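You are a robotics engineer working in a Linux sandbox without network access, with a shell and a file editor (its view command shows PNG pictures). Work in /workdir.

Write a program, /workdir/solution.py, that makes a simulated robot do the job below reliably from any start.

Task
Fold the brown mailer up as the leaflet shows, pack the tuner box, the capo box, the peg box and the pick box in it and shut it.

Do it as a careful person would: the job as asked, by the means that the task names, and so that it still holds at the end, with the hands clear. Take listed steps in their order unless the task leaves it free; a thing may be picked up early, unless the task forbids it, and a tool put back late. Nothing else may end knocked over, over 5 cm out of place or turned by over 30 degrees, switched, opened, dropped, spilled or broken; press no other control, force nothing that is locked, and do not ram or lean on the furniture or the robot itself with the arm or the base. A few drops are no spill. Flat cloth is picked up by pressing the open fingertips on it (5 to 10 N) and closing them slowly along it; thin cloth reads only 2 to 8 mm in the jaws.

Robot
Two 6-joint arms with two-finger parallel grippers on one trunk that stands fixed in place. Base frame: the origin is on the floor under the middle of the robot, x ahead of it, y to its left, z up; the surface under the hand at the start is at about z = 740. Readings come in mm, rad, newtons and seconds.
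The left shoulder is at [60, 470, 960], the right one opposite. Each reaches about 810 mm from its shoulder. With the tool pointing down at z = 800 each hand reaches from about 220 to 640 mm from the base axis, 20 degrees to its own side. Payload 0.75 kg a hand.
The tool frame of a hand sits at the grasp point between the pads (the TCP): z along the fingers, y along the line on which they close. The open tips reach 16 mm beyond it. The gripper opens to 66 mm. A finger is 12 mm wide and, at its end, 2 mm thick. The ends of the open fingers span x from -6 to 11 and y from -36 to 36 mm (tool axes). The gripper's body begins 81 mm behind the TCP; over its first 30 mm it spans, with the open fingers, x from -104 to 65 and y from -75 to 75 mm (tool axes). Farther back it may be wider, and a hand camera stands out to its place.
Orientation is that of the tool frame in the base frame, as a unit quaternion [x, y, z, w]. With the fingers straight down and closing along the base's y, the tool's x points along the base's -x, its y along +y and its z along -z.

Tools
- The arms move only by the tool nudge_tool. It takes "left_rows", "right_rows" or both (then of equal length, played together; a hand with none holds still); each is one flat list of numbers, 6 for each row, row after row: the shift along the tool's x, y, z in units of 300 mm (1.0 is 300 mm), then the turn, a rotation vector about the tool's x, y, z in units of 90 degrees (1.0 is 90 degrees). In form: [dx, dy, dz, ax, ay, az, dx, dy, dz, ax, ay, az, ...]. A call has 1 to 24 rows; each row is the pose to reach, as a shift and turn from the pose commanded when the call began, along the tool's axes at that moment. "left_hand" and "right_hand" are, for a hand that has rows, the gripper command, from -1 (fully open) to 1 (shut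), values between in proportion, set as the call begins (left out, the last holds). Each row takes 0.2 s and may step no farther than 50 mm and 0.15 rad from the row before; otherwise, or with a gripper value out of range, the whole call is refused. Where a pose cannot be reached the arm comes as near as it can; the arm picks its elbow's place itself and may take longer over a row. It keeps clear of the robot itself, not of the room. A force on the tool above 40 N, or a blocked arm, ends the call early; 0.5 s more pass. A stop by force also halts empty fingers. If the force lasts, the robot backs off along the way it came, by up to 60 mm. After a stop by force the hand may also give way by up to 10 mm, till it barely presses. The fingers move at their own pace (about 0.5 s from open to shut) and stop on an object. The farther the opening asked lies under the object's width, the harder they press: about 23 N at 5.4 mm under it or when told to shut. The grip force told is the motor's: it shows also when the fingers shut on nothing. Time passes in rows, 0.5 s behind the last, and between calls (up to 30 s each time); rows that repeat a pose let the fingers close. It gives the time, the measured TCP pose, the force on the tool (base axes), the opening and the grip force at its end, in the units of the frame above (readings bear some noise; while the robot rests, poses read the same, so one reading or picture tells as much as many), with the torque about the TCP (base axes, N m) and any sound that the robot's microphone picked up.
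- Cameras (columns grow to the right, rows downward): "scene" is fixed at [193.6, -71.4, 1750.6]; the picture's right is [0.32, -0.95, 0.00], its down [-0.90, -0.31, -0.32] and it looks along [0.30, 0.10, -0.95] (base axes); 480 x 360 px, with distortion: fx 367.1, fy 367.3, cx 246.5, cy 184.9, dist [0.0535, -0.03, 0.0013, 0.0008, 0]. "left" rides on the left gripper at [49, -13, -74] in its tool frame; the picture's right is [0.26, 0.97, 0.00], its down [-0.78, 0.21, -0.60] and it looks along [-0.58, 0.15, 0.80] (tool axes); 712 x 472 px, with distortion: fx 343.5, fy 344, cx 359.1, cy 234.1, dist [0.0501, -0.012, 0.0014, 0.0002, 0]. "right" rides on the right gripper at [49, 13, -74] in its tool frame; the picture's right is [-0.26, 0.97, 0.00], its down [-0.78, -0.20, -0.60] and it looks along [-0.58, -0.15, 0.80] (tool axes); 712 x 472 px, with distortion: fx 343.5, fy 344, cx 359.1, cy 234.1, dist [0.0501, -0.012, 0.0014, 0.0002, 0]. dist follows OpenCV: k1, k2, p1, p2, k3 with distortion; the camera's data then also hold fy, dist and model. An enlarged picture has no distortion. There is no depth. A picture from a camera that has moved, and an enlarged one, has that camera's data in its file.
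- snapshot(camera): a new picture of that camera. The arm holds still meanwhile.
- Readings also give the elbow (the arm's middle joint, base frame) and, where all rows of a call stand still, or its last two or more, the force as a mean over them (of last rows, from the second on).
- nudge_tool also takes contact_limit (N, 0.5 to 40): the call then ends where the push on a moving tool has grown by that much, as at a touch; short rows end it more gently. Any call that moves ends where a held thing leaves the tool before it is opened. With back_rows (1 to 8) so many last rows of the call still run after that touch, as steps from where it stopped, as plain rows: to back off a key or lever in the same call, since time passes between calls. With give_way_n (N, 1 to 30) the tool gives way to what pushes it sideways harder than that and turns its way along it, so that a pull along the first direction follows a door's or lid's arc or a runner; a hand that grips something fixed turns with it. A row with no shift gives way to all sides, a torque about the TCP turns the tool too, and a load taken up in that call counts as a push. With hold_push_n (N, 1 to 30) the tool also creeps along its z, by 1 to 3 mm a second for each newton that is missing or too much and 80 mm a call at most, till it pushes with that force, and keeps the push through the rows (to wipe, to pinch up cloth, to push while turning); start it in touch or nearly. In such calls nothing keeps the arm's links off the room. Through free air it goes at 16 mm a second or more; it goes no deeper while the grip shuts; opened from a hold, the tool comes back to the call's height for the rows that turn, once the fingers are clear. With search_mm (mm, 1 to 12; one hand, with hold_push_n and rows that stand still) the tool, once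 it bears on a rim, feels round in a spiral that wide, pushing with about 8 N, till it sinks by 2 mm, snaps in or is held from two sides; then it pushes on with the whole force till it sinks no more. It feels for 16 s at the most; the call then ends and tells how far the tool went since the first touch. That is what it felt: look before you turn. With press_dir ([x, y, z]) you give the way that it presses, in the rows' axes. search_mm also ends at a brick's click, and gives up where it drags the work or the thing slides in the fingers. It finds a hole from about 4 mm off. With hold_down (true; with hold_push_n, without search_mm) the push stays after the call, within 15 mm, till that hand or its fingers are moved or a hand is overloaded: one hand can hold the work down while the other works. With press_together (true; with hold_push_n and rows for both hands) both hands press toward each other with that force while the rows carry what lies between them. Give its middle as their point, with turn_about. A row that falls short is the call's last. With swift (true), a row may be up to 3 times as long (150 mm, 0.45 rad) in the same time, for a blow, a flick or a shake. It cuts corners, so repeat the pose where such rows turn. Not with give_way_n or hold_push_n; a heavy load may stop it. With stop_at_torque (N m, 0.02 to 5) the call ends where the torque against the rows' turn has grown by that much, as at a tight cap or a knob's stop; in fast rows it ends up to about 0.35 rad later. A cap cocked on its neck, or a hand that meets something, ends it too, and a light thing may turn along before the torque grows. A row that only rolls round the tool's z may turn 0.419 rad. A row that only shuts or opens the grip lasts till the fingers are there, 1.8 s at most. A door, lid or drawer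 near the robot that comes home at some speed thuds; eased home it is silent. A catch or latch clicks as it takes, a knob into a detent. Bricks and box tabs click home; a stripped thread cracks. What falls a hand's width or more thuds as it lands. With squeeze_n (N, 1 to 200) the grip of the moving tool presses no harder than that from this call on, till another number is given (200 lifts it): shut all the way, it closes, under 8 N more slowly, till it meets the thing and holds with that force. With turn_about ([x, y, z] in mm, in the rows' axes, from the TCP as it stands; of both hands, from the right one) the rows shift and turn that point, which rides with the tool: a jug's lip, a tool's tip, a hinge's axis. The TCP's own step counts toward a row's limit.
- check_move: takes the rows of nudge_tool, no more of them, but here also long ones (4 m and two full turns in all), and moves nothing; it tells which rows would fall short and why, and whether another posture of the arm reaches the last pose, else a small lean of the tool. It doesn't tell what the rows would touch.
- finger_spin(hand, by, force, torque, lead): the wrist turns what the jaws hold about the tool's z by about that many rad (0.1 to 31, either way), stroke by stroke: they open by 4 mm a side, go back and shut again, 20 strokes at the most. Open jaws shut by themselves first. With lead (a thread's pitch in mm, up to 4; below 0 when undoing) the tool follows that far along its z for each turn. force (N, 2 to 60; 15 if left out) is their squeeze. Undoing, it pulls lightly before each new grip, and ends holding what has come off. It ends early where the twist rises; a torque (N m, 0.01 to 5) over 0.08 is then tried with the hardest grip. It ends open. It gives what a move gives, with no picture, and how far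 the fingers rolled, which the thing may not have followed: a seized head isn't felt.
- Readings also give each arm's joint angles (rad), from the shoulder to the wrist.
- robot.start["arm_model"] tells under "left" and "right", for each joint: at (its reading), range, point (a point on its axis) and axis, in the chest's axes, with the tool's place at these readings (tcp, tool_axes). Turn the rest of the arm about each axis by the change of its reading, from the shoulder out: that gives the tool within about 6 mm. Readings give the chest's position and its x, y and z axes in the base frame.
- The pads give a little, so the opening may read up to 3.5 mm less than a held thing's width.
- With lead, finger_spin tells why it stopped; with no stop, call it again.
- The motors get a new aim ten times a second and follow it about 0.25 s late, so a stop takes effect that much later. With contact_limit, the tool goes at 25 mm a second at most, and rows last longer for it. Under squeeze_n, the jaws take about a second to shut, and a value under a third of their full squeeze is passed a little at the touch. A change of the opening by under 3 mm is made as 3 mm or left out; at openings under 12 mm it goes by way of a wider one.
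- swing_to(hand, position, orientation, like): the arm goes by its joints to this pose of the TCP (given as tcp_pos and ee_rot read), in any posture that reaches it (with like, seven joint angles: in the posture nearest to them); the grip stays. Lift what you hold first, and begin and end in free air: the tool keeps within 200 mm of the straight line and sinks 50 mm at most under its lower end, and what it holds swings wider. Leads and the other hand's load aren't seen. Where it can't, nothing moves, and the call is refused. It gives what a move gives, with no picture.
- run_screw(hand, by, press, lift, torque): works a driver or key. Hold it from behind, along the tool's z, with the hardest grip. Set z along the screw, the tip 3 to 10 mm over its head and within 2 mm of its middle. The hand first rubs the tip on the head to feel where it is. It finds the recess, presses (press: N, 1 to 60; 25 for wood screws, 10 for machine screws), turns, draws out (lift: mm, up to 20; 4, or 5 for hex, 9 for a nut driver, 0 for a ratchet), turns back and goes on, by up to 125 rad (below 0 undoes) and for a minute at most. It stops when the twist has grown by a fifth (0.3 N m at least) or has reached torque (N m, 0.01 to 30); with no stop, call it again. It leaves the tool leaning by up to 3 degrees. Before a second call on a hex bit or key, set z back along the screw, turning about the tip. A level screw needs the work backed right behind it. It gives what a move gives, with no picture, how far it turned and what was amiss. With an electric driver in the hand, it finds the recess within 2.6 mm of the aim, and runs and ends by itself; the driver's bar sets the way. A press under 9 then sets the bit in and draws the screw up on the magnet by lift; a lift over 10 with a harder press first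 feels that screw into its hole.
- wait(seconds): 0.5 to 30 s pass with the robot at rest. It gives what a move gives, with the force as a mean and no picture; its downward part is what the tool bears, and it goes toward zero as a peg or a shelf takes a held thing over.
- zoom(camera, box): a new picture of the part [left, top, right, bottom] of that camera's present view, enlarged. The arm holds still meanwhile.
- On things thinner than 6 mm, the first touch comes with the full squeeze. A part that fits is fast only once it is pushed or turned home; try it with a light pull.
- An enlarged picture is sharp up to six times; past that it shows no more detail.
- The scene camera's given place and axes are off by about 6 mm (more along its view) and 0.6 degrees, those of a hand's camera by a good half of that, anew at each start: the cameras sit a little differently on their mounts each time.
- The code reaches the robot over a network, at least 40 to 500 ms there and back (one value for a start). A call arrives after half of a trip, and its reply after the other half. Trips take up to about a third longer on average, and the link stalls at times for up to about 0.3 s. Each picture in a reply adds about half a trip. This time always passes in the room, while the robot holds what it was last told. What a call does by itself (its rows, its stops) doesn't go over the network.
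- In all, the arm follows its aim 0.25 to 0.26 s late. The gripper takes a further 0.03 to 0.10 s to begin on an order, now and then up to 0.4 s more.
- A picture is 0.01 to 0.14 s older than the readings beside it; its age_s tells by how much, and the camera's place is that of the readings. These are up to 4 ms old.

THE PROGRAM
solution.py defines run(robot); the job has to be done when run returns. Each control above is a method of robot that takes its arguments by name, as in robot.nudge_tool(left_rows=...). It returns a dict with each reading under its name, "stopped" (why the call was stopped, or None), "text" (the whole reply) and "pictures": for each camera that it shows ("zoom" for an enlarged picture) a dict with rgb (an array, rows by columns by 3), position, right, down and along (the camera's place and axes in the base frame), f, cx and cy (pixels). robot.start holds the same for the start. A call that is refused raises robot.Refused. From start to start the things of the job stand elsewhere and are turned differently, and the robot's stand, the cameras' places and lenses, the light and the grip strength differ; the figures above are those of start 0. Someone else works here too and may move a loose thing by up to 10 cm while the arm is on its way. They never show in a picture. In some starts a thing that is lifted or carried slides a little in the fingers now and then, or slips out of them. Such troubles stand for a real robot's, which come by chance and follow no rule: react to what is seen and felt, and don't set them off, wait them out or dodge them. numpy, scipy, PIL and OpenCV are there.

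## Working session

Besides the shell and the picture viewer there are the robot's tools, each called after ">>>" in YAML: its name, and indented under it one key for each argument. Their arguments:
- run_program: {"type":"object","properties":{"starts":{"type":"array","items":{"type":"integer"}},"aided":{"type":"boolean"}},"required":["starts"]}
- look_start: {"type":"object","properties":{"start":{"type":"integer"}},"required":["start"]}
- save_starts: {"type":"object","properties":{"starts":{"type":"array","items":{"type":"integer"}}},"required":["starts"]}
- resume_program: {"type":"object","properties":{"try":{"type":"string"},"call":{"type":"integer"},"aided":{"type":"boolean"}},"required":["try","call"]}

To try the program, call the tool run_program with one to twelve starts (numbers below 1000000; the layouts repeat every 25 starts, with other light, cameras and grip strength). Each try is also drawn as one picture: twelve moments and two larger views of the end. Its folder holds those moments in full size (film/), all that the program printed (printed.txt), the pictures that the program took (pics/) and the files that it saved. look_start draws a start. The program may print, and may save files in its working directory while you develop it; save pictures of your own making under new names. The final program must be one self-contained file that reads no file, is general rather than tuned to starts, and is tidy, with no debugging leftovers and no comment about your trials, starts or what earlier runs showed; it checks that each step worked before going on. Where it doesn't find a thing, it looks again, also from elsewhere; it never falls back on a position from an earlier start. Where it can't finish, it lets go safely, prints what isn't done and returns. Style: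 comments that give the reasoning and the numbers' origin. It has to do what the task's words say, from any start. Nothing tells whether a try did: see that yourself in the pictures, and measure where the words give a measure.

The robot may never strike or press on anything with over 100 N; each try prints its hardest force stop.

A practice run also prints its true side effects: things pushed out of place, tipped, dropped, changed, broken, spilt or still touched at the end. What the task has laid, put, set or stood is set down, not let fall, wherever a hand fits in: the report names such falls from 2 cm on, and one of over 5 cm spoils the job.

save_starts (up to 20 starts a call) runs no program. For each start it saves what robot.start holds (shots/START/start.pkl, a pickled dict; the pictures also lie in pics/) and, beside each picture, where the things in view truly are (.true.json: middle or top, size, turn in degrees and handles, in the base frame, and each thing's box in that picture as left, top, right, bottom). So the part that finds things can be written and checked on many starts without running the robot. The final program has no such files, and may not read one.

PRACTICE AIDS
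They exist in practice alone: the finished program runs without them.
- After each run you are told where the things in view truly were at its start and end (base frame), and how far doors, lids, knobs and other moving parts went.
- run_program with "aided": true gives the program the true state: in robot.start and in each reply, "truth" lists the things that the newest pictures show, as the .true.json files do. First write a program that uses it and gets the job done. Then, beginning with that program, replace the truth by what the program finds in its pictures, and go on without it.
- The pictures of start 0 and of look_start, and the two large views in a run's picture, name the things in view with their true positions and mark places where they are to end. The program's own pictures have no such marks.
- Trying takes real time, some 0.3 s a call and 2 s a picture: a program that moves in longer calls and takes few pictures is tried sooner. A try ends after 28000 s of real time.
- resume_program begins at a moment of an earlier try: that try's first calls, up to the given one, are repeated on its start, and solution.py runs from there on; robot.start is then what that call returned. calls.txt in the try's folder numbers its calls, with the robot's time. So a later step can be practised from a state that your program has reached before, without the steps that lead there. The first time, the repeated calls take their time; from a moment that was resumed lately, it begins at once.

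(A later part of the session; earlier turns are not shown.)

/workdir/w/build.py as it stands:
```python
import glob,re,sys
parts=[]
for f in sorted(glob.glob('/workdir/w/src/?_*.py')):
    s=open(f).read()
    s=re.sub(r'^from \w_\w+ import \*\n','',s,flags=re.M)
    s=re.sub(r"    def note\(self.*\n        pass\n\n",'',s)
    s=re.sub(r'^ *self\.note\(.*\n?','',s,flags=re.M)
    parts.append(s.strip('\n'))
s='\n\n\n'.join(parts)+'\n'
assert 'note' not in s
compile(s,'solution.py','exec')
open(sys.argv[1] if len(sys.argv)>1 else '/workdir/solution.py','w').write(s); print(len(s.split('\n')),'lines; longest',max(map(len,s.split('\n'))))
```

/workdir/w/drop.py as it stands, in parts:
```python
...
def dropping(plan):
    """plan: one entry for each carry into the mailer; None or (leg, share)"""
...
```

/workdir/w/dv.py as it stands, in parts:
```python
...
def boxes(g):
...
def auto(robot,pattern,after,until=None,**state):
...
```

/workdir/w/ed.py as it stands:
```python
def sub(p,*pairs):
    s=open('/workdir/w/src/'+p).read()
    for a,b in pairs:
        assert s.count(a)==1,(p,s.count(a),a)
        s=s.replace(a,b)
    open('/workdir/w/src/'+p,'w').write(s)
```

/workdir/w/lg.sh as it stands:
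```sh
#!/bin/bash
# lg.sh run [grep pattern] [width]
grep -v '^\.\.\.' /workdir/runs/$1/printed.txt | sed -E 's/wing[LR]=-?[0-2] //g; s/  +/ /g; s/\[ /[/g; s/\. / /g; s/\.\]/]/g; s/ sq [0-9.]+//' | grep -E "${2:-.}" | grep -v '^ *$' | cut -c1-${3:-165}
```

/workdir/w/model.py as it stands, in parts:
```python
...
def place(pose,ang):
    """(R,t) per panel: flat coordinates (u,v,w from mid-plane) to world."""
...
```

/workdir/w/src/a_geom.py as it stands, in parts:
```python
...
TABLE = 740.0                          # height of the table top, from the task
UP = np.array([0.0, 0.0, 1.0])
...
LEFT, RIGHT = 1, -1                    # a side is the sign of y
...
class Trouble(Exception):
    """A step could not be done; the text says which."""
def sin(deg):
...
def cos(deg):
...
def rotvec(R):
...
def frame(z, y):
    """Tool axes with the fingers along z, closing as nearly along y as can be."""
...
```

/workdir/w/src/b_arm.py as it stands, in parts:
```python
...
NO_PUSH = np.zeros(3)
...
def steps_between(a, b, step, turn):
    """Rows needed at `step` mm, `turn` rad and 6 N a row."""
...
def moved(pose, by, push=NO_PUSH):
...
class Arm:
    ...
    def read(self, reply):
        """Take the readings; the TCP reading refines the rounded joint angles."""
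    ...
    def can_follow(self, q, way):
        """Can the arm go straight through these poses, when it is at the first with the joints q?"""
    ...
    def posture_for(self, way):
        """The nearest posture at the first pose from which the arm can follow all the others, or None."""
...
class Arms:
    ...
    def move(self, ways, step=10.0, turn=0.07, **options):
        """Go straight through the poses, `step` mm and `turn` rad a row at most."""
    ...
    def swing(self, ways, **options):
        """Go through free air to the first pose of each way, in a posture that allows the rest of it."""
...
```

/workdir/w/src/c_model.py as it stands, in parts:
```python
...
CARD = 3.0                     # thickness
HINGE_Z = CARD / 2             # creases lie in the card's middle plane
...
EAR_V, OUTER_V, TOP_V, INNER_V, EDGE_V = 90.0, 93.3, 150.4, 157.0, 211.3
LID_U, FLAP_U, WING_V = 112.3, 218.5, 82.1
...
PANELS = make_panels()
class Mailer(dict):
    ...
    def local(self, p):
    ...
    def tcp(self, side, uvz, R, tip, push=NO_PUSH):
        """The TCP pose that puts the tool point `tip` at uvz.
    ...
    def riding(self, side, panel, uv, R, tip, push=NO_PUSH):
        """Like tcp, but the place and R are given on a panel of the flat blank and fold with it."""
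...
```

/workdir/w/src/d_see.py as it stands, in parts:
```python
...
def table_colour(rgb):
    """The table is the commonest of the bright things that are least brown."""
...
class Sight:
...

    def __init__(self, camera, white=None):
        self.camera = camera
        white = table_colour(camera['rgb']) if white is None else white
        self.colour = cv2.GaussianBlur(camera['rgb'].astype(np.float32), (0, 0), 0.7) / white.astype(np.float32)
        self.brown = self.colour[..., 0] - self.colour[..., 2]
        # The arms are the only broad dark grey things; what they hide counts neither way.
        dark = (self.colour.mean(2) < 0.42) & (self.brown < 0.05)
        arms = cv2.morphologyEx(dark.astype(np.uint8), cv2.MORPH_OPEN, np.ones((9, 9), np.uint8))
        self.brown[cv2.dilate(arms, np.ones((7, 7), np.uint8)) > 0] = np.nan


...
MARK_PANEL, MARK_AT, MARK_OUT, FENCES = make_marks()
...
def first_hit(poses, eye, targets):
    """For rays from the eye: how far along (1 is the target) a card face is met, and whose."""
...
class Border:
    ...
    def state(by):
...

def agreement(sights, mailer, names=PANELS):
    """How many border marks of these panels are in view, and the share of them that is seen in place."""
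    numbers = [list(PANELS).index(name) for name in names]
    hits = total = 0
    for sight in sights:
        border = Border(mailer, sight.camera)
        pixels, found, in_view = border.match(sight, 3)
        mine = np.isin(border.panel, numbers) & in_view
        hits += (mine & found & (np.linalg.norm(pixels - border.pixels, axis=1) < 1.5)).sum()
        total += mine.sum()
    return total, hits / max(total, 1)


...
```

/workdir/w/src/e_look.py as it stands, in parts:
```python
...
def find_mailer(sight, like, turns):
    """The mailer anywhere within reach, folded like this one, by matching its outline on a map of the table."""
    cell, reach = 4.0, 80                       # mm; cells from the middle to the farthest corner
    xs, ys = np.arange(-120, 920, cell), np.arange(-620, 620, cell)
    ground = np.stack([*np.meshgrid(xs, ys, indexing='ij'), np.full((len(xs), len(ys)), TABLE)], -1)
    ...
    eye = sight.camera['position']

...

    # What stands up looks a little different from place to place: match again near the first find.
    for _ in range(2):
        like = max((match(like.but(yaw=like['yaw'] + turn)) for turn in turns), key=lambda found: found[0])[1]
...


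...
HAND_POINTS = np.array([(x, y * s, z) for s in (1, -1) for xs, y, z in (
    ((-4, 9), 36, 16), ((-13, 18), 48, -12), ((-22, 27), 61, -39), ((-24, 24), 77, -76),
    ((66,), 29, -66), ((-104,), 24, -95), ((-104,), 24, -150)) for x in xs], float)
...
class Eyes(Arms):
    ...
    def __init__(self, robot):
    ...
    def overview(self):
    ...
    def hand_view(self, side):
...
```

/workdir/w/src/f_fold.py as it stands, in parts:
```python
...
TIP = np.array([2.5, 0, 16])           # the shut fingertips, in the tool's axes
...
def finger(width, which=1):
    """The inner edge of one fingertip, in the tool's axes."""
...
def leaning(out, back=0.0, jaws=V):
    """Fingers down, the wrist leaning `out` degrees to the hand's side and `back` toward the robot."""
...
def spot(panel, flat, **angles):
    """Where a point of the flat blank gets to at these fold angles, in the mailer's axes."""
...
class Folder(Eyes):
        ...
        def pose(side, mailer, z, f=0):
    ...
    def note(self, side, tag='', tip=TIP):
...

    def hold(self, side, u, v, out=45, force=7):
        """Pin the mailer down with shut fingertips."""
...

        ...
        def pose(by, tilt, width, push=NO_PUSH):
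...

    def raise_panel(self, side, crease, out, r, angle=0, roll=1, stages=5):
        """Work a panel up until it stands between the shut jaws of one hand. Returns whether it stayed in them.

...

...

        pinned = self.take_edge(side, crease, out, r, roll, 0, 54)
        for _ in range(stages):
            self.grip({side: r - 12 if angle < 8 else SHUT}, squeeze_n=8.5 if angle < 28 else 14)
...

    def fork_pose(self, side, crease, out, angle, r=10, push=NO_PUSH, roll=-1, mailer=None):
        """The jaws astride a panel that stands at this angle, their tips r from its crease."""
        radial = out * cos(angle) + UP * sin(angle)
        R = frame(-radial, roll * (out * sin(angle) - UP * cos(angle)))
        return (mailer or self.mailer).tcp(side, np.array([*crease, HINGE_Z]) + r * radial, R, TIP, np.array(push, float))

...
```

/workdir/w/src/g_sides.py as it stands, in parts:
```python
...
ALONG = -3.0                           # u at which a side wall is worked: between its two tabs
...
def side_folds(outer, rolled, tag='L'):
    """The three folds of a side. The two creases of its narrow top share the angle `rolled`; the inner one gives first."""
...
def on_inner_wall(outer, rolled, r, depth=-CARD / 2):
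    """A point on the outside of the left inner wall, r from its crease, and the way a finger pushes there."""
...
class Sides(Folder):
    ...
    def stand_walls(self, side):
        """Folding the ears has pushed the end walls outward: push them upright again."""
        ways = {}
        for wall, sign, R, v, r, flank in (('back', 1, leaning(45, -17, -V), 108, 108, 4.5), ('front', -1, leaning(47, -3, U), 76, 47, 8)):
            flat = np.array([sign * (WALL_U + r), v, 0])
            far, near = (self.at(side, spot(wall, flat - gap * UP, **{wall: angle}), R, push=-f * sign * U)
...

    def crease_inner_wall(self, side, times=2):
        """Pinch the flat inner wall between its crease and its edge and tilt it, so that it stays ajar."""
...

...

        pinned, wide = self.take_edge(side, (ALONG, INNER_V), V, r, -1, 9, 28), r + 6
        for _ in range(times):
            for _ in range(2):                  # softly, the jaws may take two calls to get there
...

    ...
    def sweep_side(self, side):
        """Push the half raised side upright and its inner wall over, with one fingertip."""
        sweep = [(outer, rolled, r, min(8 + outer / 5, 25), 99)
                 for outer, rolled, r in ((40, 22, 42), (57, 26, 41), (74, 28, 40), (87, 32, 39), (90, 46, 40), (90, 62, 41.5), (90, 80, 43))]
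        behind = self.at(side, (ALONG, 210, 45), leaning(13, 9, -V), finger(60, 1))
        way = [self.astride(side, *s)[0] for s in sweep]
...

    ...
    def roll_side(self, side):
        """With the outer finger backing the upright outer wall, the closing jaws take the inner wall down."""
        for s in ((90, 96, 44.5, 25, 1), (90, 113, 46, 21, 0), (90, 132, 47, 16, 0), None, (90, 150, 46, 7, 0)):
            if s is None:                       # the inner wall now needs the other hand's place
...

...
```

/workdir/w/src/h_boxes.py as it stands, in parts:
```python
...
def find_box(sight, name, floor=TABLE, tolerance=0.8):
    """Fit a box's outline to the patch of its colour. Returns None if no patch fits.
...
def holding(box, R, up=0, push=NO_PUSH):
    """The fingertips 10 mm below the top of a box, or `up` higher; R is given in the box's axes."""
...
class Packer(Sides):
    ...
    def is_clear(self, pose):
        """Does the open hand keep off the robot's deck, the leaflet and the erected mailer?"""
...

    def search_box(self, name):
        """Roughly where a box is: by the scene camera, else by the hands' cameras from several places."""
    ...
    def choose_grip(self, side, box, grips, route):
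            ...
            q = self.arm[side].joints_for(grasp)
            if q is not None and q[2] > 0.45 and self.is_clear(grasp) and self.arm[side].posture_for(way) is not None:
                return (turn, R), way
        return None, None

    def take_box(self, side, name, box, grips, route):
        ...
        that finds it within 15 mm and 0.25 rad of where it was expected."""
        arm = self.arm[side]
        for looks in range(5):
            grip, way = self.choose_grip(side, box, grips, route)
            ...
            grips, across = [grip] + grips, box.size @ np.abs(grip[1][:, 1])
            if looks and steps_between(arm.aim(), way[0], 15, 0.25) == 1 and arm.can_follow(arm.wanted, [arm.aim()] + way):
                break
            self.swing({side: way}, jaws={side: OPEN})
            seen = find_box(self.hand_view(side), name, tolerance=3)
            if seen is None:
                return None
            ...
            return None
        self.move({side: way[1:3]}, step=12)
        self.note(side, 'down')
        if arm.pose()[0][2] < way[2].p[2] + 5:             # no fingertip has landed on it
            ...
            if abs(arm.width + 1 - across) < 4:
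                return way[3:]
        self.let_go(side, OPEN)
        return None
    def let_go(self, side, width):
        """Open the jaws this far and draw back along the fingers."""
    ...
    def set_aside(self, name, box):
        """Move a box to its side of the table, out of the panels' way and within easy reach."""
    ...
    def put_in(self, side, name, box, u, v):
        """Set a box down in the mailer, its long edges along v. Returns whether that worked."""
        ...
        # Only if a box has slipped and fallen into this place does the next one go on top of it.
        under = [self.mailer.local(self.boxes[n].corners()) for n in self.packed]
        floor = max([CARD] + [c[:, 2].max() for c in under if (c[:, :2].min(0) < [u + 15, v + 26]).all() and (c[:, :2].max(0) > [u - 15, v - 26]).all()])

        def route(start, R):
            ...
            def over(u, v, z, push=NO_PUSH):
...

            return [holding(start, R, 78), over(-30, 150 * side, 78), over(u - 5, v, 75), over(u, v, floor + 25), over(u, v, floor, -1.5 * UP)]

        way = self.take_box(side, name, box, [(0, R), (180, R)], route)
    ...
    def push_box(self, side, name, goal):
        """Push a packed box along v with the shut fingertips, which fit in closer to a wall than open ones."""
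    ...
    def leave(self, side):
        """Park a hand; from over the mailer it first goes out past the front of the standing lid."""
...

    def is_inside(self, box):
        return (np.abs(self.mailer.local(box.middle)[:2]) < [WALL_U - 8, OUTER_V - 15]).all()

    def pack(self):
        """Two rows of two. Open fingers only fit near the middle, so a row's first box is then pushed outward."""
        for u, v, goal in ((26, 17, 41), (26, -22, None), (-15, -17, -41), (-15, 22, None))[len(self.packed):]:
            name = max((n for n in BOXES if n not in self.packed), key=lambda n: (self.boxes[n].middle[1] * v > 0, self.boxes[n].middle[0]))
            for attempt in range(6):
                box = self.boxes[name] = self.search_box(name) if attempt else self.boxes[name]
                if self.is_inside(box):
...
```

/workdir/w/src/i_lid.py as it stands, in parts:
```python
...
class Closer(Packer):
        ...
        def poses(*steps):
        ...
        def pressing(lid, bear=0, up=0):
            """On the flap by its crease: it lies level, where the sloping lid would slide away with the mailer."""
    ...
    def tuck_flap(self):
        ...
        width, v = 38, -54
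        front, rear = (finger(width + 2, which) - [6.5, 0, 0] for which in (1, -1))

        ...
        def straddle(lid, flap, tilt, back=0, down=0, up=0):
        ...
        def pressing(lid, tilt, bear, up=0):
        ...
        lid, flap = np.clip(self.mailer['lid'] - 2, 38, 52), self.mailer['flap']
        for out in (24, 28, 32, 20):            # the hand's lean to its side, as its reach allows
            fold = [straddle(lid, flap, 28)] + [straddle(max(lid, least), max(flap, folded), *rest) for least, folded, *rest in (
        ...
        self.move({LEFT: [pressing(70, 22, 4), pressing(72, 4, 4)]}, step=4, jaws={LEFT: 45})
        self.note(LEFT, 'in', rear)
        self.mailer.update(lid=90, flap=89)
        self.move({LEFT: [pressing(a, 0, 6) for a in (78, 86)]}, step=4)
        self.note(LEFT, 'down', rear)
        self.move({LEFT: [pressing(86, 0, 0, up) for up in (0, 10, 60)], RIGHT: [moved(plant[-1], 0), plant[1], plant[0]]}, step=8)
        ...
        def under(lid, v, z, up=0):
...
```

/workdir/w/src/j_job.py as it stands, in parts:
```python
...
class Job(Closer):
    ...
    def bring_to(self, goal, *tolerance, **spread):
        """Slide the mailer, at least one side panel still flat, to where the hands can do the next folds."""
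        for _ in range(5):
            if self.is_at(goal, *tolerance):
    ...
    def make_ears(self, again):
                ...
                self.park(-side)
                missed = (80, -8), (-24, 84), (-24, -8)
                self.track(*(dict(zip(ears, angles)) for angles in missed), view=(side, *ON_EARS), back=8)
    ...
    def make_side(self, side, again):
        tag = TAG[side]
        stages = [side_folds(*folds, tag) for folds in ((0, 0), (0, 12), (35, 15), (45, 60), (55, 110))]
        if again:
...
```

>>> resume_program:
  try: "105_start46"
  call: 352
  aided: true

```text
start 46: the program ran to its end; ended at 1340 s after 128 calls; force stops 0; side effects: starter tuner was dropped, not set down; tuner box was let fall 7 cm into its place; picture: runs/107_start46/film.png
truly, at the start (base frame, mm): brown mailer middle [330.0, 50.0, 741.0], turned -79.0 degrees; tuner box middle [402.0, 321.0, 750.0], turned -89.0 degrees; brown mailer inside top [334.0, 51.0, 743.0], turned -79.0 degrees; capo box middle [598.0, 339.0, 749.0], turned -102.0 degrees; peg box middle [623.0, -234.0, 750.0], turned -65.0 degrees; pick box middle [461.0, -251.0, 749.0], turned -104.0 degrees; brown mailer right outer wall middle [353.0, -70.0, 741.0], turned to -0.0 degrees (shut 90.0, open 0.0); brown mailer right wall top middle [359.0, -101.0, 741.0], turned to 0.0 degrees (shut 90.0, open 0.0); brown mailer right inner wall middle [364.0, -132.0, 741.0], turned to 0.0 degrees (shut 90.0, open 0.0); brown mailer right front ear middle [270.0, -77.0, 741.0], turned to -0.0 degrees (shut 90.0, open 0.0); brown mailer right back ear middle [432.0, -47.0, 741.0], turned to 0.0 degrees (shut 90.0, open 0.0); brown mailer front wall middle [248.0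, 35.0, 741.0], turned to 0.0 degrees (shut 90.0, open 0.0); brown mailer left back ear middle [390.0, 178.0, 741.0], turned to 0.0 degrees (shut 90.0, open 0.0); brown mailer back wall middle [413.0, 66.0, 741.0], turned to -0.0 degrees (shut 90.0, open 0.0); brown mailer left lid wing middle [476.0, 182.0, 741.0], turned to 0.0 degrees (shut 90.0, open 0.0); brown mailer left inner wall middle [296.0, 232.0, 741.0], turned to 0.0 degrees (shut 90.0, open 0.0)
truly, at the end (base frame, mm): brown mailer middle [392.0, 3.0, 741.0], turned -91.0 degrees; tuner box middle [371.0, 58.0, 753.0], turned -91.0 degrees; brown mailer inside top [396.0, 2.0, 743.0], turned -91.0 degrees; capo box middle [424.0, 46.0, 752.0], turned -100.0 degrees; peg box middle [417.0, -22.0, 753.0], turned 90.0 degrees; pick box middle [377.0, -37.0, 752.0], turned -88.0 degrees; brown mailer left lid wing middle [450.0, 104.0, 853.0], turned to 1.1 degrees (shut 90.0, open 0.0); brown mailer right lid wing middle [448.0, -101.0, 853.0], turned to -0.9 degrees (shut 90.0, open 0.0); brown mailer left wall top middle [394.0, 93.0, 798.0], turned to 93.3 degrees (shut 90.0, open 0.0); brown mailer right wall top middle [391.0, -88.0, 798.0], turned to 92.8 degrees (shut 90.0, open 0.0); brown mailer left front ear middle [362.0, 93.0, 769.0], turned to 89.5 degrees (shut 90.0, open 0.0); brown mailer left outer wall middle [394.0, 96.0, 770.0], turned to 89.5 degrees (shut 90.0, open 0.0); brown mailer left inner wall middle [394.0, 89.0, 770.0], turned to 86.0 degrees (shut 90.0, open 0.0); brown mailer right outer wall middle [391.0, -91.0, 770.0], turned to 89.5 degrees (shut 90.0, open 0.0); brown mailer right inner wall middle [391.0, -84.0, 770.0], turned to 86.5 degrees (shut 90.0, open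 0.0); brown mailer tuck flap middle [450.0, 2.0, 931.0], turned to 0.2 degrees (shut 90.0, open 0.0)
truly, parts that move: brown mailer right outer wall turns from 90 (shut) to 0 (open) degrees: -0 at the start, -0.2 to 90.4 on the way, 89.5 at the end; brown mailer right wall top turns from 90 (shut) to 0 (open) degrees: 0 at the start, -0.8 to 99 on the way, 92.8 at the end; brown mailer right inner wall turns from 90 (shut) to 0 (open) degrees: 0 at the start, -0.1 to 108.1 on the way, 86.5 at the end; brown mailer right front ear turns from 90 (shut) to 0 (open) degrees: -0 at the start, -32.5 to 148.7 on the way, 89.5 at the end; brown mailer right back ear turns from 90 (shut) to 0 (open) degrees: 0 at the start, -22.5 to 145.4 on the way, 89.5 at the end; brown mailer front wall turns from 90 (shut) to 0 (open) degrees: 0 at the start, 0 to 147.9 on the way, 89.4 at the end; brown mailer left back ear turns from 90 (shut) to 0 (open) degrees: 0 at the start, -9.4 to 146.3 on the way, 89.5 at the end; brown mailer back wall turns from 90 (shut) to 0 (open) degrees: -0 at the start, -0.1 to 145.8 on the way, 89.3 at the end
1] F [2. 0. 0.] w 57.0 sq 21.2 bEL=90 front=89 fEL=90 inL=86 outL=90 outR=90 topL=93 topR=93 wingL=1 @392,3,-1
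DROPPED (1, 0.75)
   boxes tun [371.  58. 753.] uvz[-22.   54.6  13. ] yaw-1 tilt0 | cap [424.  46. 752.] uvz[31.2 43.6 12. ] yaw-10 tilt0 | peg [417. -22. 753.] uvz[ 25.4 -24.6  13. ] yaw0 tilt180 | pic [377. -37. 752.] uvz[-14.3 -40.3  12. ] yaw2 tilt0 back=89 bEL=90 front=89 fEL=90 inL=86 outL=90 topL=93 wingL=1 @392,3,-1
== mark fill call 479
## fill 324s bEL=90 fEL=90 inL=86 inR=86 outL=90 outR=90 topL=93 topR=93 wingL=1 @392,3,-1



                                                                                                                                                                                                                                                                                                                                                                                                                                                                                                                                                                                                                                                                                                                                                                                                                                                                                                                                                                                                                                                                                                                                                                                                                                                                                                                                                                                                                                                                                                                                                            
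fill@479
back=89 bEL=90 bER=90 flap=0 front=89 fEL=90 fER=90 inL=86 inR=86 lid=0 outL=90 outR=90 topL=93 topR=93 wingL=1 wingR=-1
   boxes tun [371.  58. 753.] uvz[-22.   54.6  13. ] yaw-1 tilt0 | cap [424.  46. 752.] uvz[31.2 43.6 12. ] yaw-10 tilt0 | peg [417. -22. 753.] uvz[ 25.4 -24.6  13. ] yaw0 tilt180 | pic [377. -37. 752.] uvz[-14.3 -40.3  12. ] yaw2 tilt0 bEL=90 fEL=90 inL=86 inR=86 outL=90 outR=90 topL=93 topR=93 wingL=1 @392,3,-1
```

```bash
cd /workdir/w; ./lg.sh 107_start46 'boxes|sees|put|XX|Trouble|DROP' 600 | sed -E 's/ (back|bE[LR]|fE[LR]|front|in[LR]|out[LR]|top[LR])=-?[0-9]+//g; s/ [lr] tip.*//; s/\[[^]]*\] uvz//g' | cut -c1-200
```

```text
355 sees capo box [497.9 402.2 749 ] -0
DROPPED (1, 0.18)
 boxes tun [1 401.1 10 ] yaw-1 tilt0 | cap [-19.2 128.7 9 ] yaw0 tilt0 | peg [115.2 -409.1 10 ] yaw0 tilt0 | pic [13.2 -409.8 9 ] yaw0 tilt0 @391,2,-1
372 sees capo box [373.7 130.6 749 ] -0
374 sees capo box [373.5 130.3 749 ] -0
385 sees capo box [499.2 407.2 749 ] 0
393 put capo box at [26.3 17.1 12 ]
403 sees peg box [500.2 -406.3 750 ] 0
DROPPED (1, 0.25)
 boxes tun [0 401.1 10 ] yaw-1 tilt0 | cap [30.2 43.5 12 ] yaw-10 tilt0 | peg [-17.9 -177.3 10 ] yaw0 tilt180 | pic [12.2 -409.9 9 ] yaw0 tilt0 @392,2,-1
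419 sees peg box [371.4 -172.2 750 ] -0
426 put peg box at [25.7 -22.8 13 ]
433 sees pick box [397.9 -405.6 749 ] -0
DROPPED (0, 0.5)
 boxes tun [0 400.1 10 ] yaw-1 tilt0 | cap [31.2 43.6 12 ] yaw-10 tilt0 | peg [25.4 -24.6 13 ] yaw0 tilt180 | pic [-9.1 -282.2 9 ] yaw0 tilt0 @392,3,-1
449 sees pick box [379.1 -276.7 749 ] 0
456 put pick box at [-17.2 -18.3 12 ]
466 sees tuner box [396.9 403.1 750 ] 0
DROPPED (1, 0.75)
 boxes tun [-22 54.6 13 ] yaw-1 tilt0 | cap [31.2 43.6 12 ] yaw-10 tilt0 | peg [25.4 -24.6 13 ] yaw0 tilt180 | pic [-14.3 -40.3 12 ] yaw2 tilt0 @392,3,-1
 boxes tun [-22 54.6 13 ] yaw-1 tilt0 | cap [31.2 43.6 12 ] yaw-10 tilt0 | peg [25.4 -24.6 13 ] yaw0 tilt180 | pic [-14.3 -40.3 12 ] yaw2 tilt0 @392,3,-1
```

```bash
cd /workdir/w; cp -r src bak/106; python - <<'E'
from ed import sub
sub('h_boxes.py',
("""            if q is not None and q[2] > 0.45 and self.is_clear(grasp) and self.arm[side].posture_for(way) is not None:
                return (turn, R), way
""","""            clear = self.has_room(box) if self.is_inside(box) else self.is_clear(grasp)
            if clear and q is not None and q[2] > 0.45 and self.arm[side].posture_for(way) is not None:
                return (turn, R), way
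"""),
("""    def search_box(self, name):""","""    def is_inside(self, box):
        return (np.abs(self.mailer.local(box.middle)[:2]) < [WALL_U - 8, OUTER_V - 15]).all()

    def has_room(self, box):
        \"\"\"Do the fingers, which widen by 25 mm a side up to the walls' top, fit round a box in the mailer?\"\"\"
        u, v, _ = self.mailer.local(box.middle)
        return -26 < u < 33 and abs(v) < 27 and abs(sin(box.yaw - self.mailer['yaw'])) < sin(18)

    def search_box(self, name):"""),
("""    def is_inside(self, box):
        return (np.abs(self.mailer.local(box.middle)[:2]) < [WALL_U - 8, OUTER_V - 15]).all()

    def pack(self):""","""    def pack(self):"""),
("""        arm = self.arm[side]
        for looks in range(5):""","""        arm, inside = self.arm[side], self.is_inside(box)
        for looks in range(5):"""),
("""            if looks and steps_between(arm.aim(), way[0], 15, 0.25) == 1 and arm.can_follow(arm.wanted, [arm.aim()] + way):
                break
            self.swing({side: way}, jaws={side: OPEN})
            seen = find_box(self.hand_view(side), name, tolerance=3)
""","""            near = looks and steps_between(arm.aim(), way[0], 15, 0.25) == 1
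            if near and arm.can_follow(arm.wanted, [arm.aim()] + way):
                break
            self.swing({side: way}, jaws={side: OPEN})
            seen = find_box(self.hand_view(side), name, TABLE + CARD * inside, tolerance=3)
"""),
("""        self.move({side: way[1:3]}, step=12)
""","""        opening = min(across + 8, OPEN) if inside else OPEN
        self.move({side: way[1:3]}, step=12, jaws={side: opening})
"""),
("""                return way[3:]
        self.let_go(side, OPEN)""","""                return way[3:]
        self.let_go(side, opening)"""),
("""        under = [self.mailer.local(self.boxes[n].corners()) for n in self.packed]
        floor = max([CARD] + [c[:, 2].max() for c in under if (c[:, :2].min(0) < [u + 15, v + 26]).all() and (c[:, :2].max(0) > [u - 15, v - 26]).all()])
""","""        floor = CARD
        for corners in (self.mailer.local(self.boxes[n].corners()) for n in self.packed):
            low, high = corners.min(0), corners.max(0)
            if (low[:2] < [u + 15, v + 26]).all() and (high[:2] > [u - 15, v - 26]).all():
                floor = max(floor, high[2])
"""),
("""            return [holding(start, R, 78), over(-30, 150 * side, 78), over(u - 5, v, 75), over(u, v, floor + 25), over(u, v, floor, -1.5 * UP)]
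""","""            down = [over(u, v, floor + 25), over(u, v, floor, -1.5 * UP)]
            if self.is_inside(start):
                return [holding(start, R, 25), *down]
            return [holding(start, R, 78), over(-30, 150 * side, 78), over(u - 5, v, 75), *down]
"""),
)
s=open('src/h_boxes.py').read()
i=s.index("    def pack(self):")
s=s[:i]+'''    def pack_box(self, name, u, v, goal):
        """Get one box to (u, v) in the mailer, and from there to v = goal if that is given."""
        for attempt in range(6):
            box = self.boxes[name] = self.search_box(name) if attempt else self.boxes[name]
            fell_in = self.is_inside(box)       # it has slipped; if the fingers fit, it is still set down properly
            side = LEFT if (v if fell_in else box.middle[1]) > 0 else RIGHT
            if not fell_in and (attempt in (2, 4) or box.middle[0] > 600):
                self.set_aside(name, box)       # it lies badly for packing
                continue
            done = self.put_in(side, name, box, u, v)
            if done and goal:
                self.push_box(side, name, goal)
            self.leave(side)
            # Inside, the walls may hide it; but if it was lost on the way, it lies in plain view.
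            if fell_in or done and self.is_inside(find_box(self.overview(), name) or self.boxes[name]):
                return
        raise Trouble('the %s could not be packed' % name)

    def pack(self):
        """Two rows of two. Open fingers only fit near the middle, so a row's first box is then pushed outward."""
        for u, v, goal in ((26, 17, 41), (26, -22, None), (-15, -17, -41), (-15, 22, None))[len(self.packed):]:
            waiting = {name: box.middle for name, box in self.boxes.items() if name not in self.packed}
            name = max(waiting, key=lambda n: (waiting[n][1] * v > 0, waiting[n][0]))
            self.pack_box(name, u, v, goal)
            self.packed.append(name)
'''
open('src/h_boxes.py','w').write(s)
E
awk 'length>120 {print FILENAME":"FNR": "$0}' src/?_*.py | grep -v 'self.note'
```

```text
src/b_arm.py:69:     """Joints turning evenly, but the two rolls wait while the wrist is stretched: there a pose doesn't tell them apart."""
src/b_arm.py:77:     """Rows along these joint lines. A row may step 50 mm and 0.15 rad; a third of that is left for the friction term."""
src/b_arm.py:81:         rows = np.maximum(rows, [max(np.linalg.norm(a[0] - b[0]) / 32, np.linalg.norm(rotvec(a[1].T @ b[1])) / 0.11, jump / 0.2)
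src/b_arm.py:224:             self.take(self.robot.swing_to(hand=arm.name, position=p.tolist(), orientation=Rotation.from_matrix(R).as_quat().tolist(),
src/b_arm.py:273:             off = max(np.linalg.norm(forward(side, path[0][0])[0] - forward(side, self.arm[side].q)[0]) for side, path in paths.items())
src/d_see.py:111:         seen = (first_hit(poses, eye, at - 0.5 * step)[1] == MARK_PANEL) & (first_hit(poses, eye, at - 3 * step)[1] >= 0)
src/d_see.py:227:     return mm ** 2 * (bare & (cv2.erode(shape, brush) > 0) | (sight.brown > 0.1) & (cv2.dilate(shape, brush) == 0)).sum()
src/e_look.py:71:     parts = ([np.abs(x - 2.5) - 6.5 - 0.33 * behind, y - width / 2 - 2.5 - 0.46 * np.minimum(behind, 66), -behind, behind - 90],
src/e_look.py:72:              [np.abs(x) - 32, y - 77, 90 - behind, behind - 240], [np.abs(x + 19) - 85, y - 29, 82 - behind, behind - 170])
src/f_fold.py:78:         self.move({side: [self.at(side, (u, v, z), R, push=-f * UP) for z, f in ((10, 0), (CARD + 1, 0), (CARD + 1, force))]})
src/f_fold.py:117:         self.move({side: [pose((1.5 + felt) * UP - by * out, -4, width, -UP - 0.4 * by * out) for by, width in ((0, wide), (4, snug), (4, snug))]},
src/f_fold.py:168:         return (mailer or self.mailer).tcp(side, np.array([*crease, HINGE_Z]) + r * radial, R, TIP, np.array(push, float))
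src/f_fold.py:183:             fork = [self.fork_pose(LEFT, (-WALL_U - u, 60), -U, 90, r) for u, r in ((26 * cos(angle), 110), (26 * cos(angle), 30), (0, 12), (0, 5))]
src/f_fold.py:246:         self.swing({RIGHT: [(p + 70 * UP, R)] + [self.lid_grip(start.but(back=a)) for a in (30, 60, 90, 120)]}, jaws={RIGHT: 50})
src/g_sides.py:10:     """The three folds of a side. The two creases of its narrow top share the angle `rolled`; the inner one gives first."""
src/g_sides.py:75:         for wall, sign, R, v, r, flank in (('back', 1, leaning(45, -17, -V), 108, 108, 4.5), ('front', -1, leaning(47, -3, U), 76, 47, 8)):
src/g_sides.py:119:         plant = [self.at(side, (ALONG, EDGE_V + v, z), R, lower, -f * UP) for v, z, f in ((20, 60, 0), (7, 9, 0), (7, 1.5, 0), (7, 1.5, 2))]
src/g_sides.py:122:             return self.at(side, on_inner_wall(outer, rolled, 45 + short, 0)[0], leaning(min(90 - outer - rolled, lean), 0, V), push=push)
src/g_sides.py:130:         self.move({-side: [moved(pinned, by * over, pinned.push + f * over) for by, f in ((0, 5), (16, 5), (15, 0))]}, step=4)
src/g_sides.py:135:         self.move({side: [moved(plant[-1], 3 * UP, 2 * UP - over), self.at(side, on_inner_wall(6, 18, 43)[0], R, lower, UP - V)]}, step=6)
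src/g_sides.py:162:                  for outer, rolled, r in ((40, 22, 42), (57, 26, 41), (74, 28, 40), (87, 32, 39), (90, 46, 40), (90, 62, 41.5), (90, 80, 43))]
src/g_sides.py:175:         way = [self.at(side, spot('outerL', np.array([ALONG, OUTER_V + r, -CARD / 2]), outerL=outer), leaning(25, 9, -V),
src/g_sides.py:218:             self.move({side: [pose(8.5, 9, 4, 20), pose(8.5, 9, -4, 23), pose(8.5, 9, -4, 23)]}, turn=0.03, squeeze_n=squeeze)
src/h_boxes.py:102:                     box = find_box(self.hand_view(side), name, tolerance=3) or find_box(self.overview(), name, tolerance=3)
src/h_boxes.py:244:             return self.at(side, (u, side * (v - way * (box.size[1] / 2 + 6.5 + gap)), z + 1), R, push=push * side * way * V)
src/i_lid.py:15:             return {s: [mailer.tcp(s, (0, OUTER_V + 2 + gap, 20 + gap), R, TIP, -clamp * V) for mailer, gap, clamp in steps] for s in HAND}
src/i_lid.py:54:         return state.riding(side, 'wing', (LID_U + 73 + 0.55 * beyond, WING_V + 34 + beyond), R, TIP + [0, 0, short], -down * UP)
src/i_lid.py:63:             out = [moved(self.on_wing(side, 88, 52, 0, 31, toe), self.mailer.axes() @ by) for toe, by in ((toe, 4 * UP), (0, [0, 70 * side, 28]))]
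src/i_lid.py:89:         self.move({LEFT: [self.on_wing(LEFT, 89, 52, toe=12)], RIGHT: [self.on_wing(RIGHT, 91, 52, 2.5, toe=0)]}, turn=0.04, jaws={LEFT: 11})
src/i_lid.py:137:             fold = [straddle(lid, flap, 28)] + [straddle(max(lid, least), max(flap, folded), *rest) for least, folded, *rest in (
src/i_lid.py:158:         self.move({LEFT: [pressing(86, 0, 0, up) for up in (0, 10, 60)], RIGHT: [moved(plant[-1], 0), plant[1], plant[0]]}, step=8)
src/i_lid.py:168:         hold = [self.at(RIGHT, (-25, OUTER_V - 3, z), leaning(30, 9, -V), push=-f * UP) for z, f in ((130, 0), (70, 0), (59, 8))]
src/i_lid.py:170:         way_in, lift = [under(lid, 130, 10), under(lid, 110, -28), under(lid, 65, -28)], [under(a, 65, -17, 1) for a in np.linspace(lid, 44, 4)]
src/j_job.py:36:             self.track(*(dict(tipped=0, front=front, back=back) for front in (0, 22, 45, 65, 85) for back in (0, 20, 50, 85)),
src/j_job.py:126:         self.track(*(dict(wingL=wing, wingR=wing, lid=lid, flap=flap) for wing, lid, flap in states), view=(LEFT, *PROFILE), x=8, lid=6)
```

```bash
cd /workdir/w; python build.py /tmp/before.py; python - <<'E'
from ed import sub
def wrap(f,*items):
    """break the line that holds `key` just before `at`, indenting to the innermost open bracket"""
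    L=open('src/'+f).read().split('\n')
    for key,at in items:
        idx=[i for i,l in enumerate(L) if key in l and len(l)>120]; assert len(idx)==1,(f,key,idx)
        l=L[idx[0]]; k=l.index(at); st=[]
        for j,c in enumerate(l[:k]):
            if c in '([{': st.append(j)
            elif c in ')]}' and st: st.pop()
        ind=st[-1]+1 if st else len(l)-len(l.lstrip())
        L[idx[0]:idx[0]+1]=[l[:k].rstrip(),' '*ind+l[k:]]
    open('src/'+f,'w').write('\n'.join(L))
sub('b_arm.py',
('"""Joints turning evenly, but the two rolls wait while the wrist is stretched: there a pose doesn\'t tell them apart."""','"""Joints turning evenly. The two rolls wait while the wrist is stretched, where a pose can\'t tell them apart."""'),
('"""Rows along these joint lines. A row may step 50 mm and 0.15 rad; a third of that is left for the friction term."""','"""Rows along these joint lines. Of a row\'s 50 mm and 0.15 rad, a third is left for the friction term."""'),
("""        rows = np.maximum(rows, [max(np.linalg.norm(a[0] - b[0]) / 32, np.linalg.norm(rotvec(a[1].T @ b[1])) / 0.11, jump / 0.2)
                                 for a, b, jump in zip(poses, poses[1:], np.abs(np.diff(line, axis=0)).max(1))])
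""","""        steps = [max(np.linalg.norm(a[0] - b[0]) / 32, np.linalg.norm(rotvec(a[1].T @ b[1])) / 0.11, jump / 0.2)
                 for a, b, jump in zip(poses, poses[1:], np.abs(np.diff(line, axis=0)).max(1))]
        rows = np.maximum(rows, steps)
"""))
wrap('b_arm.py',('swing_to(hand','orientation='),('off = max(','for side, path in'))
sub('d_see.py',
("""        seen = (first_hit(poses, eye, at - 0.5 * step)[1] == MARK_PANEL) & (first_hit(poses, eye, at - 3 * step)[1] >= 0)
""","""        seen = first_hit(poses, eye, at - 0.5 * step)[1] == MARK_PANEL
        seen &= first_hit(poses, eye, at - 3 * step)[1] >= 0
"""),
("""    return mm ** 2 * (bare & (cv2.erode(shape, brush) > 0) | (sight.brown > 0.1) & (cv2.dilate(shape, brush) == 0)).sum()
""","""    inside, outside = cv2.erode(shape, brush) > 0, cv2.dilate(shape, brush) == 0
    return mm ** 2 * (bare & inside | (sight.brown > 0.1) & outside).sum()
"""),
("""    def __init__(self, camera, white=None):
        self.camera = camera
        white = table_colour(camera['rgb']) if white is None else white
""","""    def __init__(self, camera):
        self.camera = camera
        white = table_colour(camera['rgb'])
"""),
('''def agreement(sights, mailer, names=PANELS):
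    """How many border marks of these panels are in view, and the share of them that is seen in place."""
    numbers = [list(PANELS).index(name) for name in names]
''','''def agreement(sights, mailer):
    """How many border marks are in view, and the share of them that is seen in place."""
'''),
("""        mine = np.isin(border.panel, numbers) & in_view
        hits += (mine & found & (np.linalg.norm(pixels - border.pixels, axis=1) < 1.5)).sum()
        total += mine.sum()
""","""        hits += (in_view & found & (np.linalg.norm(pixels - border.pixels, axis=1) < 1.5)).sum()
        total += in_view.sum()
"""))
sub('e_look.py',
("""    parts = ([np.abs(x - 2.5) - 6.5 - 0.33 * behind, y - width / 2 - 2.5 - 0.46 * np.minimum(behind, 66), -behind, behind - 90],
             [np.abs(x) - 32, y - 77, 90 - behind, behind - 240], [np.abs(x + 19) - 85, y - 29, 82 - behind, behind - 170])
    corners = pose[0] + HAND_POINTS @ pose[1].T
    return min(min(np.max(part, axis=0).min() for part in parts), corners[:, 2].min() - TABLE - 15,
""","""    # How far each point lies outside each face of three blocks that stand for the hand.
    fingers = [np.abs(x - 2.5) - 6.5 - 0.33 * behind, y - width / 2 - 2.5 - 0.46 * np.minimum(behind, 66),
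               -behind, behind - 90]
    bar = [np.abs(x) - 32, y - 77, 90 - behind, behind - 240]
    camera = [np.abs(x + 19) - 85, y - 29, 82 - behind, behind - 170]
    corners = pose[0] + HAND_POINTS @ pose[1].T
    return min(min(np.max(part, axis=0).min() for part in (fingers, bar, camera)), corners[:, 2].min() - TABLE - 15,
"""))
wrap('f_fold.py',('(CARD + 1, force)','for z, f in'),('1.5 + felt','for by, width'),('fork = [self','for u, r in'),('p + 70 * UP','jaws={RIGHT'))
sub('f_fold.py',
("return (mailer or self.mailer).tcp(side, np.array([*crease, HINGE_Z]) + r * radial, R, TIP, np.array(push, float))","return self.at(side, np.array([*crease, HINGE_Z]) + r * radial, R, push=push)"),
("r=10, push=NO_PUSH, roll=-1, mailer=None):","r, push=NO_PUSH):"),
("R = frame(-radial, roll * (out * sin(angle) - UP * cos(angle)))","R = frame(-radial, UP * cos(angle) - out * sin(angle))"),
("def hold(self, side, u, v, out=45, force=7):","def hold(self, side, u, v, out, force):"),
("angle=0, roll=1, stages=5):","angle, roll):"),("for _ in range(stages):","for _ in range(5):"),
)
sub('g_sides.py',
('"""The three folds of a side. The two creases of its narrow top share the angle `rolled`; the inner one gives first."""','"""The three folds of a side. The two creases of its top share the angle `rolled`; the inner one gives first."""'),
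("def crease_inner_wall(self, side, times=2):","def crease_inner_wall(self, side):"),("for _ in range(times):","for _ in range(2):"),
("""            return self.at(side, on_inner_wall(outer, rolled, 45 + short, 0)[0], leaning(min(90 - outer - rolled, lean), 0, V), push=push)
""","""            at, _ = on_inner_wall(outer, rolled, 45 + short, 0)
            return self.at(side, at, leaning(min(90 - outer - rolled, lean), 0, V), push=push)
"""),
("""        sweep = [(outer, rolled, r, min(8 + outer / 5, 25), 99)
                 for outer, rolled, r in ((40, 22, 42), (57, 26, 41), (74, 28, 40), (87, 32, 39), (90, 46, 40), (90, 62, 41.5), (90, 80, 43))]
""","""        stages = (40, 22, 42), (57, 26, 41), (74, 28, 40), (87, 32, 39), (90, 46, 40), (90, 62, 41.5), (90, 80, 43)
        sweep = [(outer, rolled, r, min(8 + outer / 5, 25), 99) for outer, rolled, r in stages]
"""),
("""        way = [self.at(side, spot('outerL', np.array([ALONG, OUTER_V + r, -CARD / 2]), outerL=outer), leaning(25, 9, -V),
                       finger(60, -1), -f * V) for outer, r, f in ((28, 66, 0), (45, 44, 0), (68, 44, 2), (90, 46, 2))]
""","""        way = [self.at(side, spot('outerL', np.array([ALONG, OUTER_V + r, -CARD / 2]), outerL=outer),
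                       leaning(25, 9, -V), finger(60, -1), -f * V)
               for outer, r, f in ((28, 66, 0), (45, 44, 0), (68, 44, 2), (90, 46, 2))]
"""))
wrap('g_sides.py',("for wall, sign, R","('front', -1"),('plant = [','for v, z, f'),('pinned.push + f','for by, f'),('moved(plant[-1], 3','self.at(side'),('pose(8.5, 9, 4, 20)','turn=0.03'))
sub('h_boxes.py',
("""                    box = find_box(self.hand_view(side), name, tolerance=3) or find_box(self.overview(), name, tolerance=3)
""","""                    box = (find_box(self.hand_view(side), name, tolerance=3)
                           or find_box(self.overview(), name, tolerance=3))
"""),
("""            return self.at(side, (u, side * (v - way * (box.size[1] / 2 + 6.5 + gap)), z + 1), R, push=push * side * way * V)
""","""            v -= way * (box.size[1] / 2 + 6.5 + gap)
            return self.at(side, (u, side * v, z + 1), R, push=push * side * way * V)
"""))
sub('i_lid.py',
("""        return state.riding(side, 'wing', (LID_U + 73 + 0.55 * beyond, WING_V + 34 + beyond), R, TIP + [0, 0, short], -down * UP)
""","""        at = LID_U + 73 + 0.55 * beyond, WING_V + 34 + beyond
        return state.riding(side, 'wing', at, R, TIP + [0, 0, short], -down * UP)
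"""),
("""            fold = [straddle(lid, flap, 28)] + [straddle(max(lid, least), max(flap, folded), *rest) for least, folded, *rest in (
                (42, 62, 28, 0.8, 1.3), (44, 80, 28, 2, 1.8), (46, 100, 20, 2.5, 2), (46, 117, 12, 2.2, 2.5))]
""","""            fold = [straddle(lid, flap, 28)]
            fold += [straddle(max(lid, least), max(flap, folded), *rest) for least, folded, *rest in stages]
"""),
("""        for out in (24, 28, 32, 20): ""","""        stages = (42, 62, 28, 0.8, 1.3), (44, 80, 28, 2, 1.8), (46, 100, 20, 2.5, 2), (46, 117, 12, 2.2, 2.5)
        for out in (24, 28, 32, 20): """),
("""        way_in, lift = [under(lid, 130, 10), under(lid, 110, -28), under(lid, 65, -28)], [under(a, 65, -17, 1) for a in np.linspace(lid, 44, 4)]
""","""        way_in = [under(lid, 130, 10), under(lid, 110, -28), under(lid, 65, -28)]
        lift = [under(a, 65, -17, 1) for a in np.linspace(lid, 44, 4)]
"""))
wrap('i_lid.py',('OUTER_V + 2 + gap','for mailer, gap'),('out = [moved','for toe, by'),('89, 52, toe=12','turn=0.04'),('pressing(86, 0, 0, up)','RIGHT: [moved'),('hold = [self','for z, f'))
wrap('j_job.py',('tipped=0, front=front','for front in'),('wingL=wing','view=('))
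E
python build.py /tmp/after.py; awk 'length>120 {print FNR": "$0}' /tmp/after.py; grep -n "fork_pose(" src/*.py | cut -c1-150; grep -n "agreement(.*,.*,.*)" *.py | head -3; python - <<'E'
import ast,re
s=open('/tmp/after.py').read(); t=ast.parse(s)
names=[n.name for n in ast.walk(t) if isinstance(n,(ast.FunctionDef,ast.ClassDef))]+[x.id for n in t.body if isinstance(n,ast.Assign) for tg in n.targets for x in ast.walk(tg) if isinstance(x,ast.Name)]
print('unused',[n for n in set(names) if len(re.findall(r'\b'+n+r'\b',s))<2])
for f in ast.walk(t):
    if isinstance(f,ast.FunctionDef):
        st={x.id for x in ast.walk(f) if isinstance(x,ast.Name) and isinstance(x.ctx,ast.Store)}|{a.arg for a in f.args.args}; ld={x.id for x in ast.walk(f) if isinstance(x,ast.Name) and isinstance(x.ctx,ast.Load)}
        if st-ld-{'_','self'}: print(f.name,st-ld-{'_','self'})
E
```

```text
2108 lines; longest 148
2137 lines; longest 120
src/f_fold.py:166:    def fork_pose(self, side, crease, out, angle, r, push=NO_PUSH):
src/f_fold.py:185:            fork = [self.fork_pose(LEFT, (-WALL_U - u, 60), -U, 90, r)
src/f_fold.py:217:        self.move({LEFT: [self.fork_pose(LEFT, (-WALL_U, 60), -U, 90, r) for r in (40, 5)]})
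src/f_fold.py:236:            p, R, push = self.fork_pose(LEFT, at[:2], -U, angle, at[2] - HINGE_Z + r, push)
dv.py:64:    s=g.track(**spread); print(f'{g.robot.n:3d} {tag} SEEN',st(g.mailer),'agree %d %.2f'%agreement([s],g.mailer),'| TRUE',tell(g.robot.truth)); return s
dv.py:125:    print(f'{g.robot.n:3d} TRACK/{g.robot.n-n}',st(g.mailer),'agree',' '.join('%.2f/%d'%(agreement([s],g.mailer)[1],mismatch(s,g.mailer)) for s in LAST),'| TRUE',tell(g.robot.truth))
t14.py:8:        c,sh=agreement(S,s); out.append(c*(sh-.2)-sum(mismatch(x,s) for x in S)/25)
unused ['__missing__']
__missing__ {'name'}
tuck_flap {'rear'}
get_ready {'again'}
make_room {'again'}
make_flap {'again'}
```

```bash
cd /workdir/w; for s in 48 50 40; do ./lg.sh 105_start$s ' (pinned|outside|over|back) [lr] tip|at ear' 175 | grep -v 'back=[1-9][0-9]* .*over' | head -8 | cut -c1-150; echo; done; grep -n swing_to /workdir/runs/106_start57/calls.txt | tr '\n' ' '; grep -n 'wait' /workdir/runs/106_start57/calls.txt | head -3
```

```text
122 pinned r tip [22.2 -50.3 4.8] lag [-0.2 0.3 -0.8] F [-0 1 16] w 0.0 front=86 @342,74,-4
123 outside l tip [-65.1 59.6 39.7] lag [5.2 0.4 3.6] F [2 -4 -2] w 34.3 front=78 @343,73,-5
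124 over l tip [-21 59.8 25.8] lag [2.3 0.2 -3.9] F [-11 7 15] w 35.5 front=146 fEL=-25 fER=-25 @344,73,-5
125 over l tip [-19.7 59.8 24.1] lag [0.9 0.2 -2.2] F [-9 4 12] w 35.5 front=149 fEL=-37 fER=-37 @344,73,-5
127 back l tip [-62.9 59.7 43.2] lag [1.5 0.3 -0.1] F [2 -3 -1] w 33.9 front=89 fEL=-20 fER=-20 @344,73,-5
139 over l tip [20.6 -10.6 5.1] lag [0.3 0.6 0.3] F [0 0 -0] w 0.0 back=2 front=90 fEL=-20 fER=-20 lid=1 @350,75,-5 z761 tilt17
157 back r tip [57.8 -70.8 91.1] lag [2.3 -1.2 -1.7] F [-5 -3 2] w 2.3 back=87 bER=-8 front=88 fER=-20 @344,59,2
175 at ear r tip [-88.3 -115.6 9.9] lag [2.5 -0.7 2 ] F [-1 -1 -2] w 0.0 back=82 bEL=-8 front=88 fEL=-19 fER=-20 @395,7,0

128 pinned r tip [19.8 -52.1 2.3] lag [2.2 2.1 1.7] F [1 3 12] w 0.0 front=87 @356,75,-6
129 outside l tip [-61.7 59.7 38.8] lag [1.8 0.3 4.5] F [4 -7 -3] w 33.9 front=81 @357,74,-7
130 over l tip [-19.6 60.1 26.2] lag [0.9 -0.1 -4.3] F [-9 3 14] w 35.0 front=145 fEL=-22 fER=-22 @358,74,-7
131 over l tip [-18.5 60.2 24.3] lag [-0.2 -0.2 -2.4] F [-5 -1 12] w 35.0 front=148 fEL=-30 fER=-30 @358,74,-7
133 back l tip [-61.2 60.8 41.8] lag [-0.2 -0.8 1.3] F [4 -4 -1] w 33.9 front=88 fEL=-16 fER=-16 @358,74,-7
145 over l tip [21.6 -10.6 5.6] lag [-0.7 0.6 -0.1] F [-1 -1 -1] w 0.0 back=2 front=88 fEL=-14 fER=-16 @346,75,-6 z761 tilt18
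163 back r tip [57.3 -66.6 96.4] lag [2.8 -5.4 -7 ] F [-5 -2 5] w 1.8 back=89 bER=-11 front=87 fER=-16 lid=-2 outR=1 @345,62,3 z743 tilt1
181 at ear r tip [-87.3 -118.1 10.6] lag [1.4 1.8 1.3] F [-3 -3 0] w 0.0 back=82 bEL=-11 front=87 fEL=-14 fER=-16 @396,9,0

130 pinned r tip [21.5 -50.8 3.5] lag [0.5 0.8 0.5] F [2 4 12] w 0.0 front=82 @336,73,-8
131 outside l tip [-65 60 39.2] lag [5.1 0 4.1] F [1 -3 -5] w 34.1 front=78 @338,72,-9
132 over l tip [-17.8 59.6 26.4] lag [-0.9 0.4 -4.5] F [-5 1 12] w 34.7 front=143 fEL=-18 fER=-18 @340,72,-10
133 over l tip [-16.7 59.4 24.1] lag [-2.1 0.6 -2.2] F [-8 3 14] w 34.7 front=146 fEL=-28 fER=-28 @340,72,-10
135 back l tip [-61.9 60.3 40.9] lag [0.5 -0.3 2.2] F [4 -4 -2] w 33.8 front=87 fEL=-14 fER=-14 @340,71,-10
147 over l tip [20.6 -8.5 5.8] lag [0.3 -1.5 -0.4] F [-2 5 2] w 0.0 back=2 front=87 fEL=-14 fER=-14 lid=1 outL=1 @343,71,-9 z760 tilt17
165 back r tip [58.4 -67.6 95.2] lag [1.7 -4.4 -5.8] F [-2 -1 4] w 1.9 back=87 bER=-10 front=87 fER=-14 outR=1 @340,57,1 z743 tilt1
183 at ear r tip [-86.7 -116.2 10.7] lag [0.9 -0.1 1.2] F [-0 0 -1] w 0.0 back=83 bEL=-10 front=87 fEL=-14 fER=-14 @394,3,-1

2:2 4.3 s swing_to 3:3 5.4 s swing_to 110:110 283.1 s swing_to 111:111 284.2 s swing_to 272:272 827.1 s swing_to 273:273 828.2 s swing_to 342:342 1022.4 s swing_to 343:343 1023.5 s swing_to 122:122 318.4 s wait
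152:152 412.6 s wait
173:173 487.4 s wait
```

```bash
cd /workdir/w; python - <<'E'
from ed import sub
sub('i_lid.py',
("front, rear = (finger(width + 2, which) - [6.5, 0, 0] for which in (1, -1))","front = finger(width + 2) - [6.5, 0, 0]         # the corner of the tip, which touches first"),
("self.note(LEFT, 'in', rear)","self.note(LEFT, 'in')"),("self.note(LEFT, 'down', rear)","self.note(LEFT, 'down')"),
("""        stages = (42, 62, 28, 0.8, 1.3)""","""        # Each stage: lid and flap angle, the hand's tilt, and its push back and down (N).
        stages = (42, 62, 28, 0.8, 1.3)"""))
sub('g_sides.py',
("""        stages = (40, 22, 42),""","""        # The outer wall's crease gives first, then the top's. Each stage: those angles, and where the fingertip is.
        stages = (40, 22, 42),"""),
("""        for s in ((90, 96, 44.5, 25, 1),""","""        # Arguments of astride: the hand stands up as the inner wall sinks, so that the finger stays on its face.
        for s in ((90, 96, 44.5, 25, 1),"""),
("""        ways = {}
        for wall, sign""","""        ways = {}
        # The back wall is pushed by the lid on it, the front one near its top; `flank` is the finger's width there.
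        for wall, sign"""))
sub('j_job.py',
("""        stages = [side_folds(*folds, tag) for""","""        # Where a side comes to rest: flat, creased, raised, swept, and rolled but not seated.
        stages = [side_folds(*folds, tag) for"""),
("""                missed = (80, -8)""","""                # A missed ear is left bent a little backward, from the overfolding of its wall.
                missed = (80, -8)"""))
E
python build.py /tmp/after.py
cat > /workdir/solution.py <<'E'
import sys
sys.path.insert(0,'/workdir/w')
from drop import *
def run(robot):
    dropping([(1,1.0),(1,0.95),(2,0.2),(1,0.9)])
    g=auto(robot,'105_*','make_right','fill'); boxes(g)
E
```

```text
2143 lines; longest 120
```

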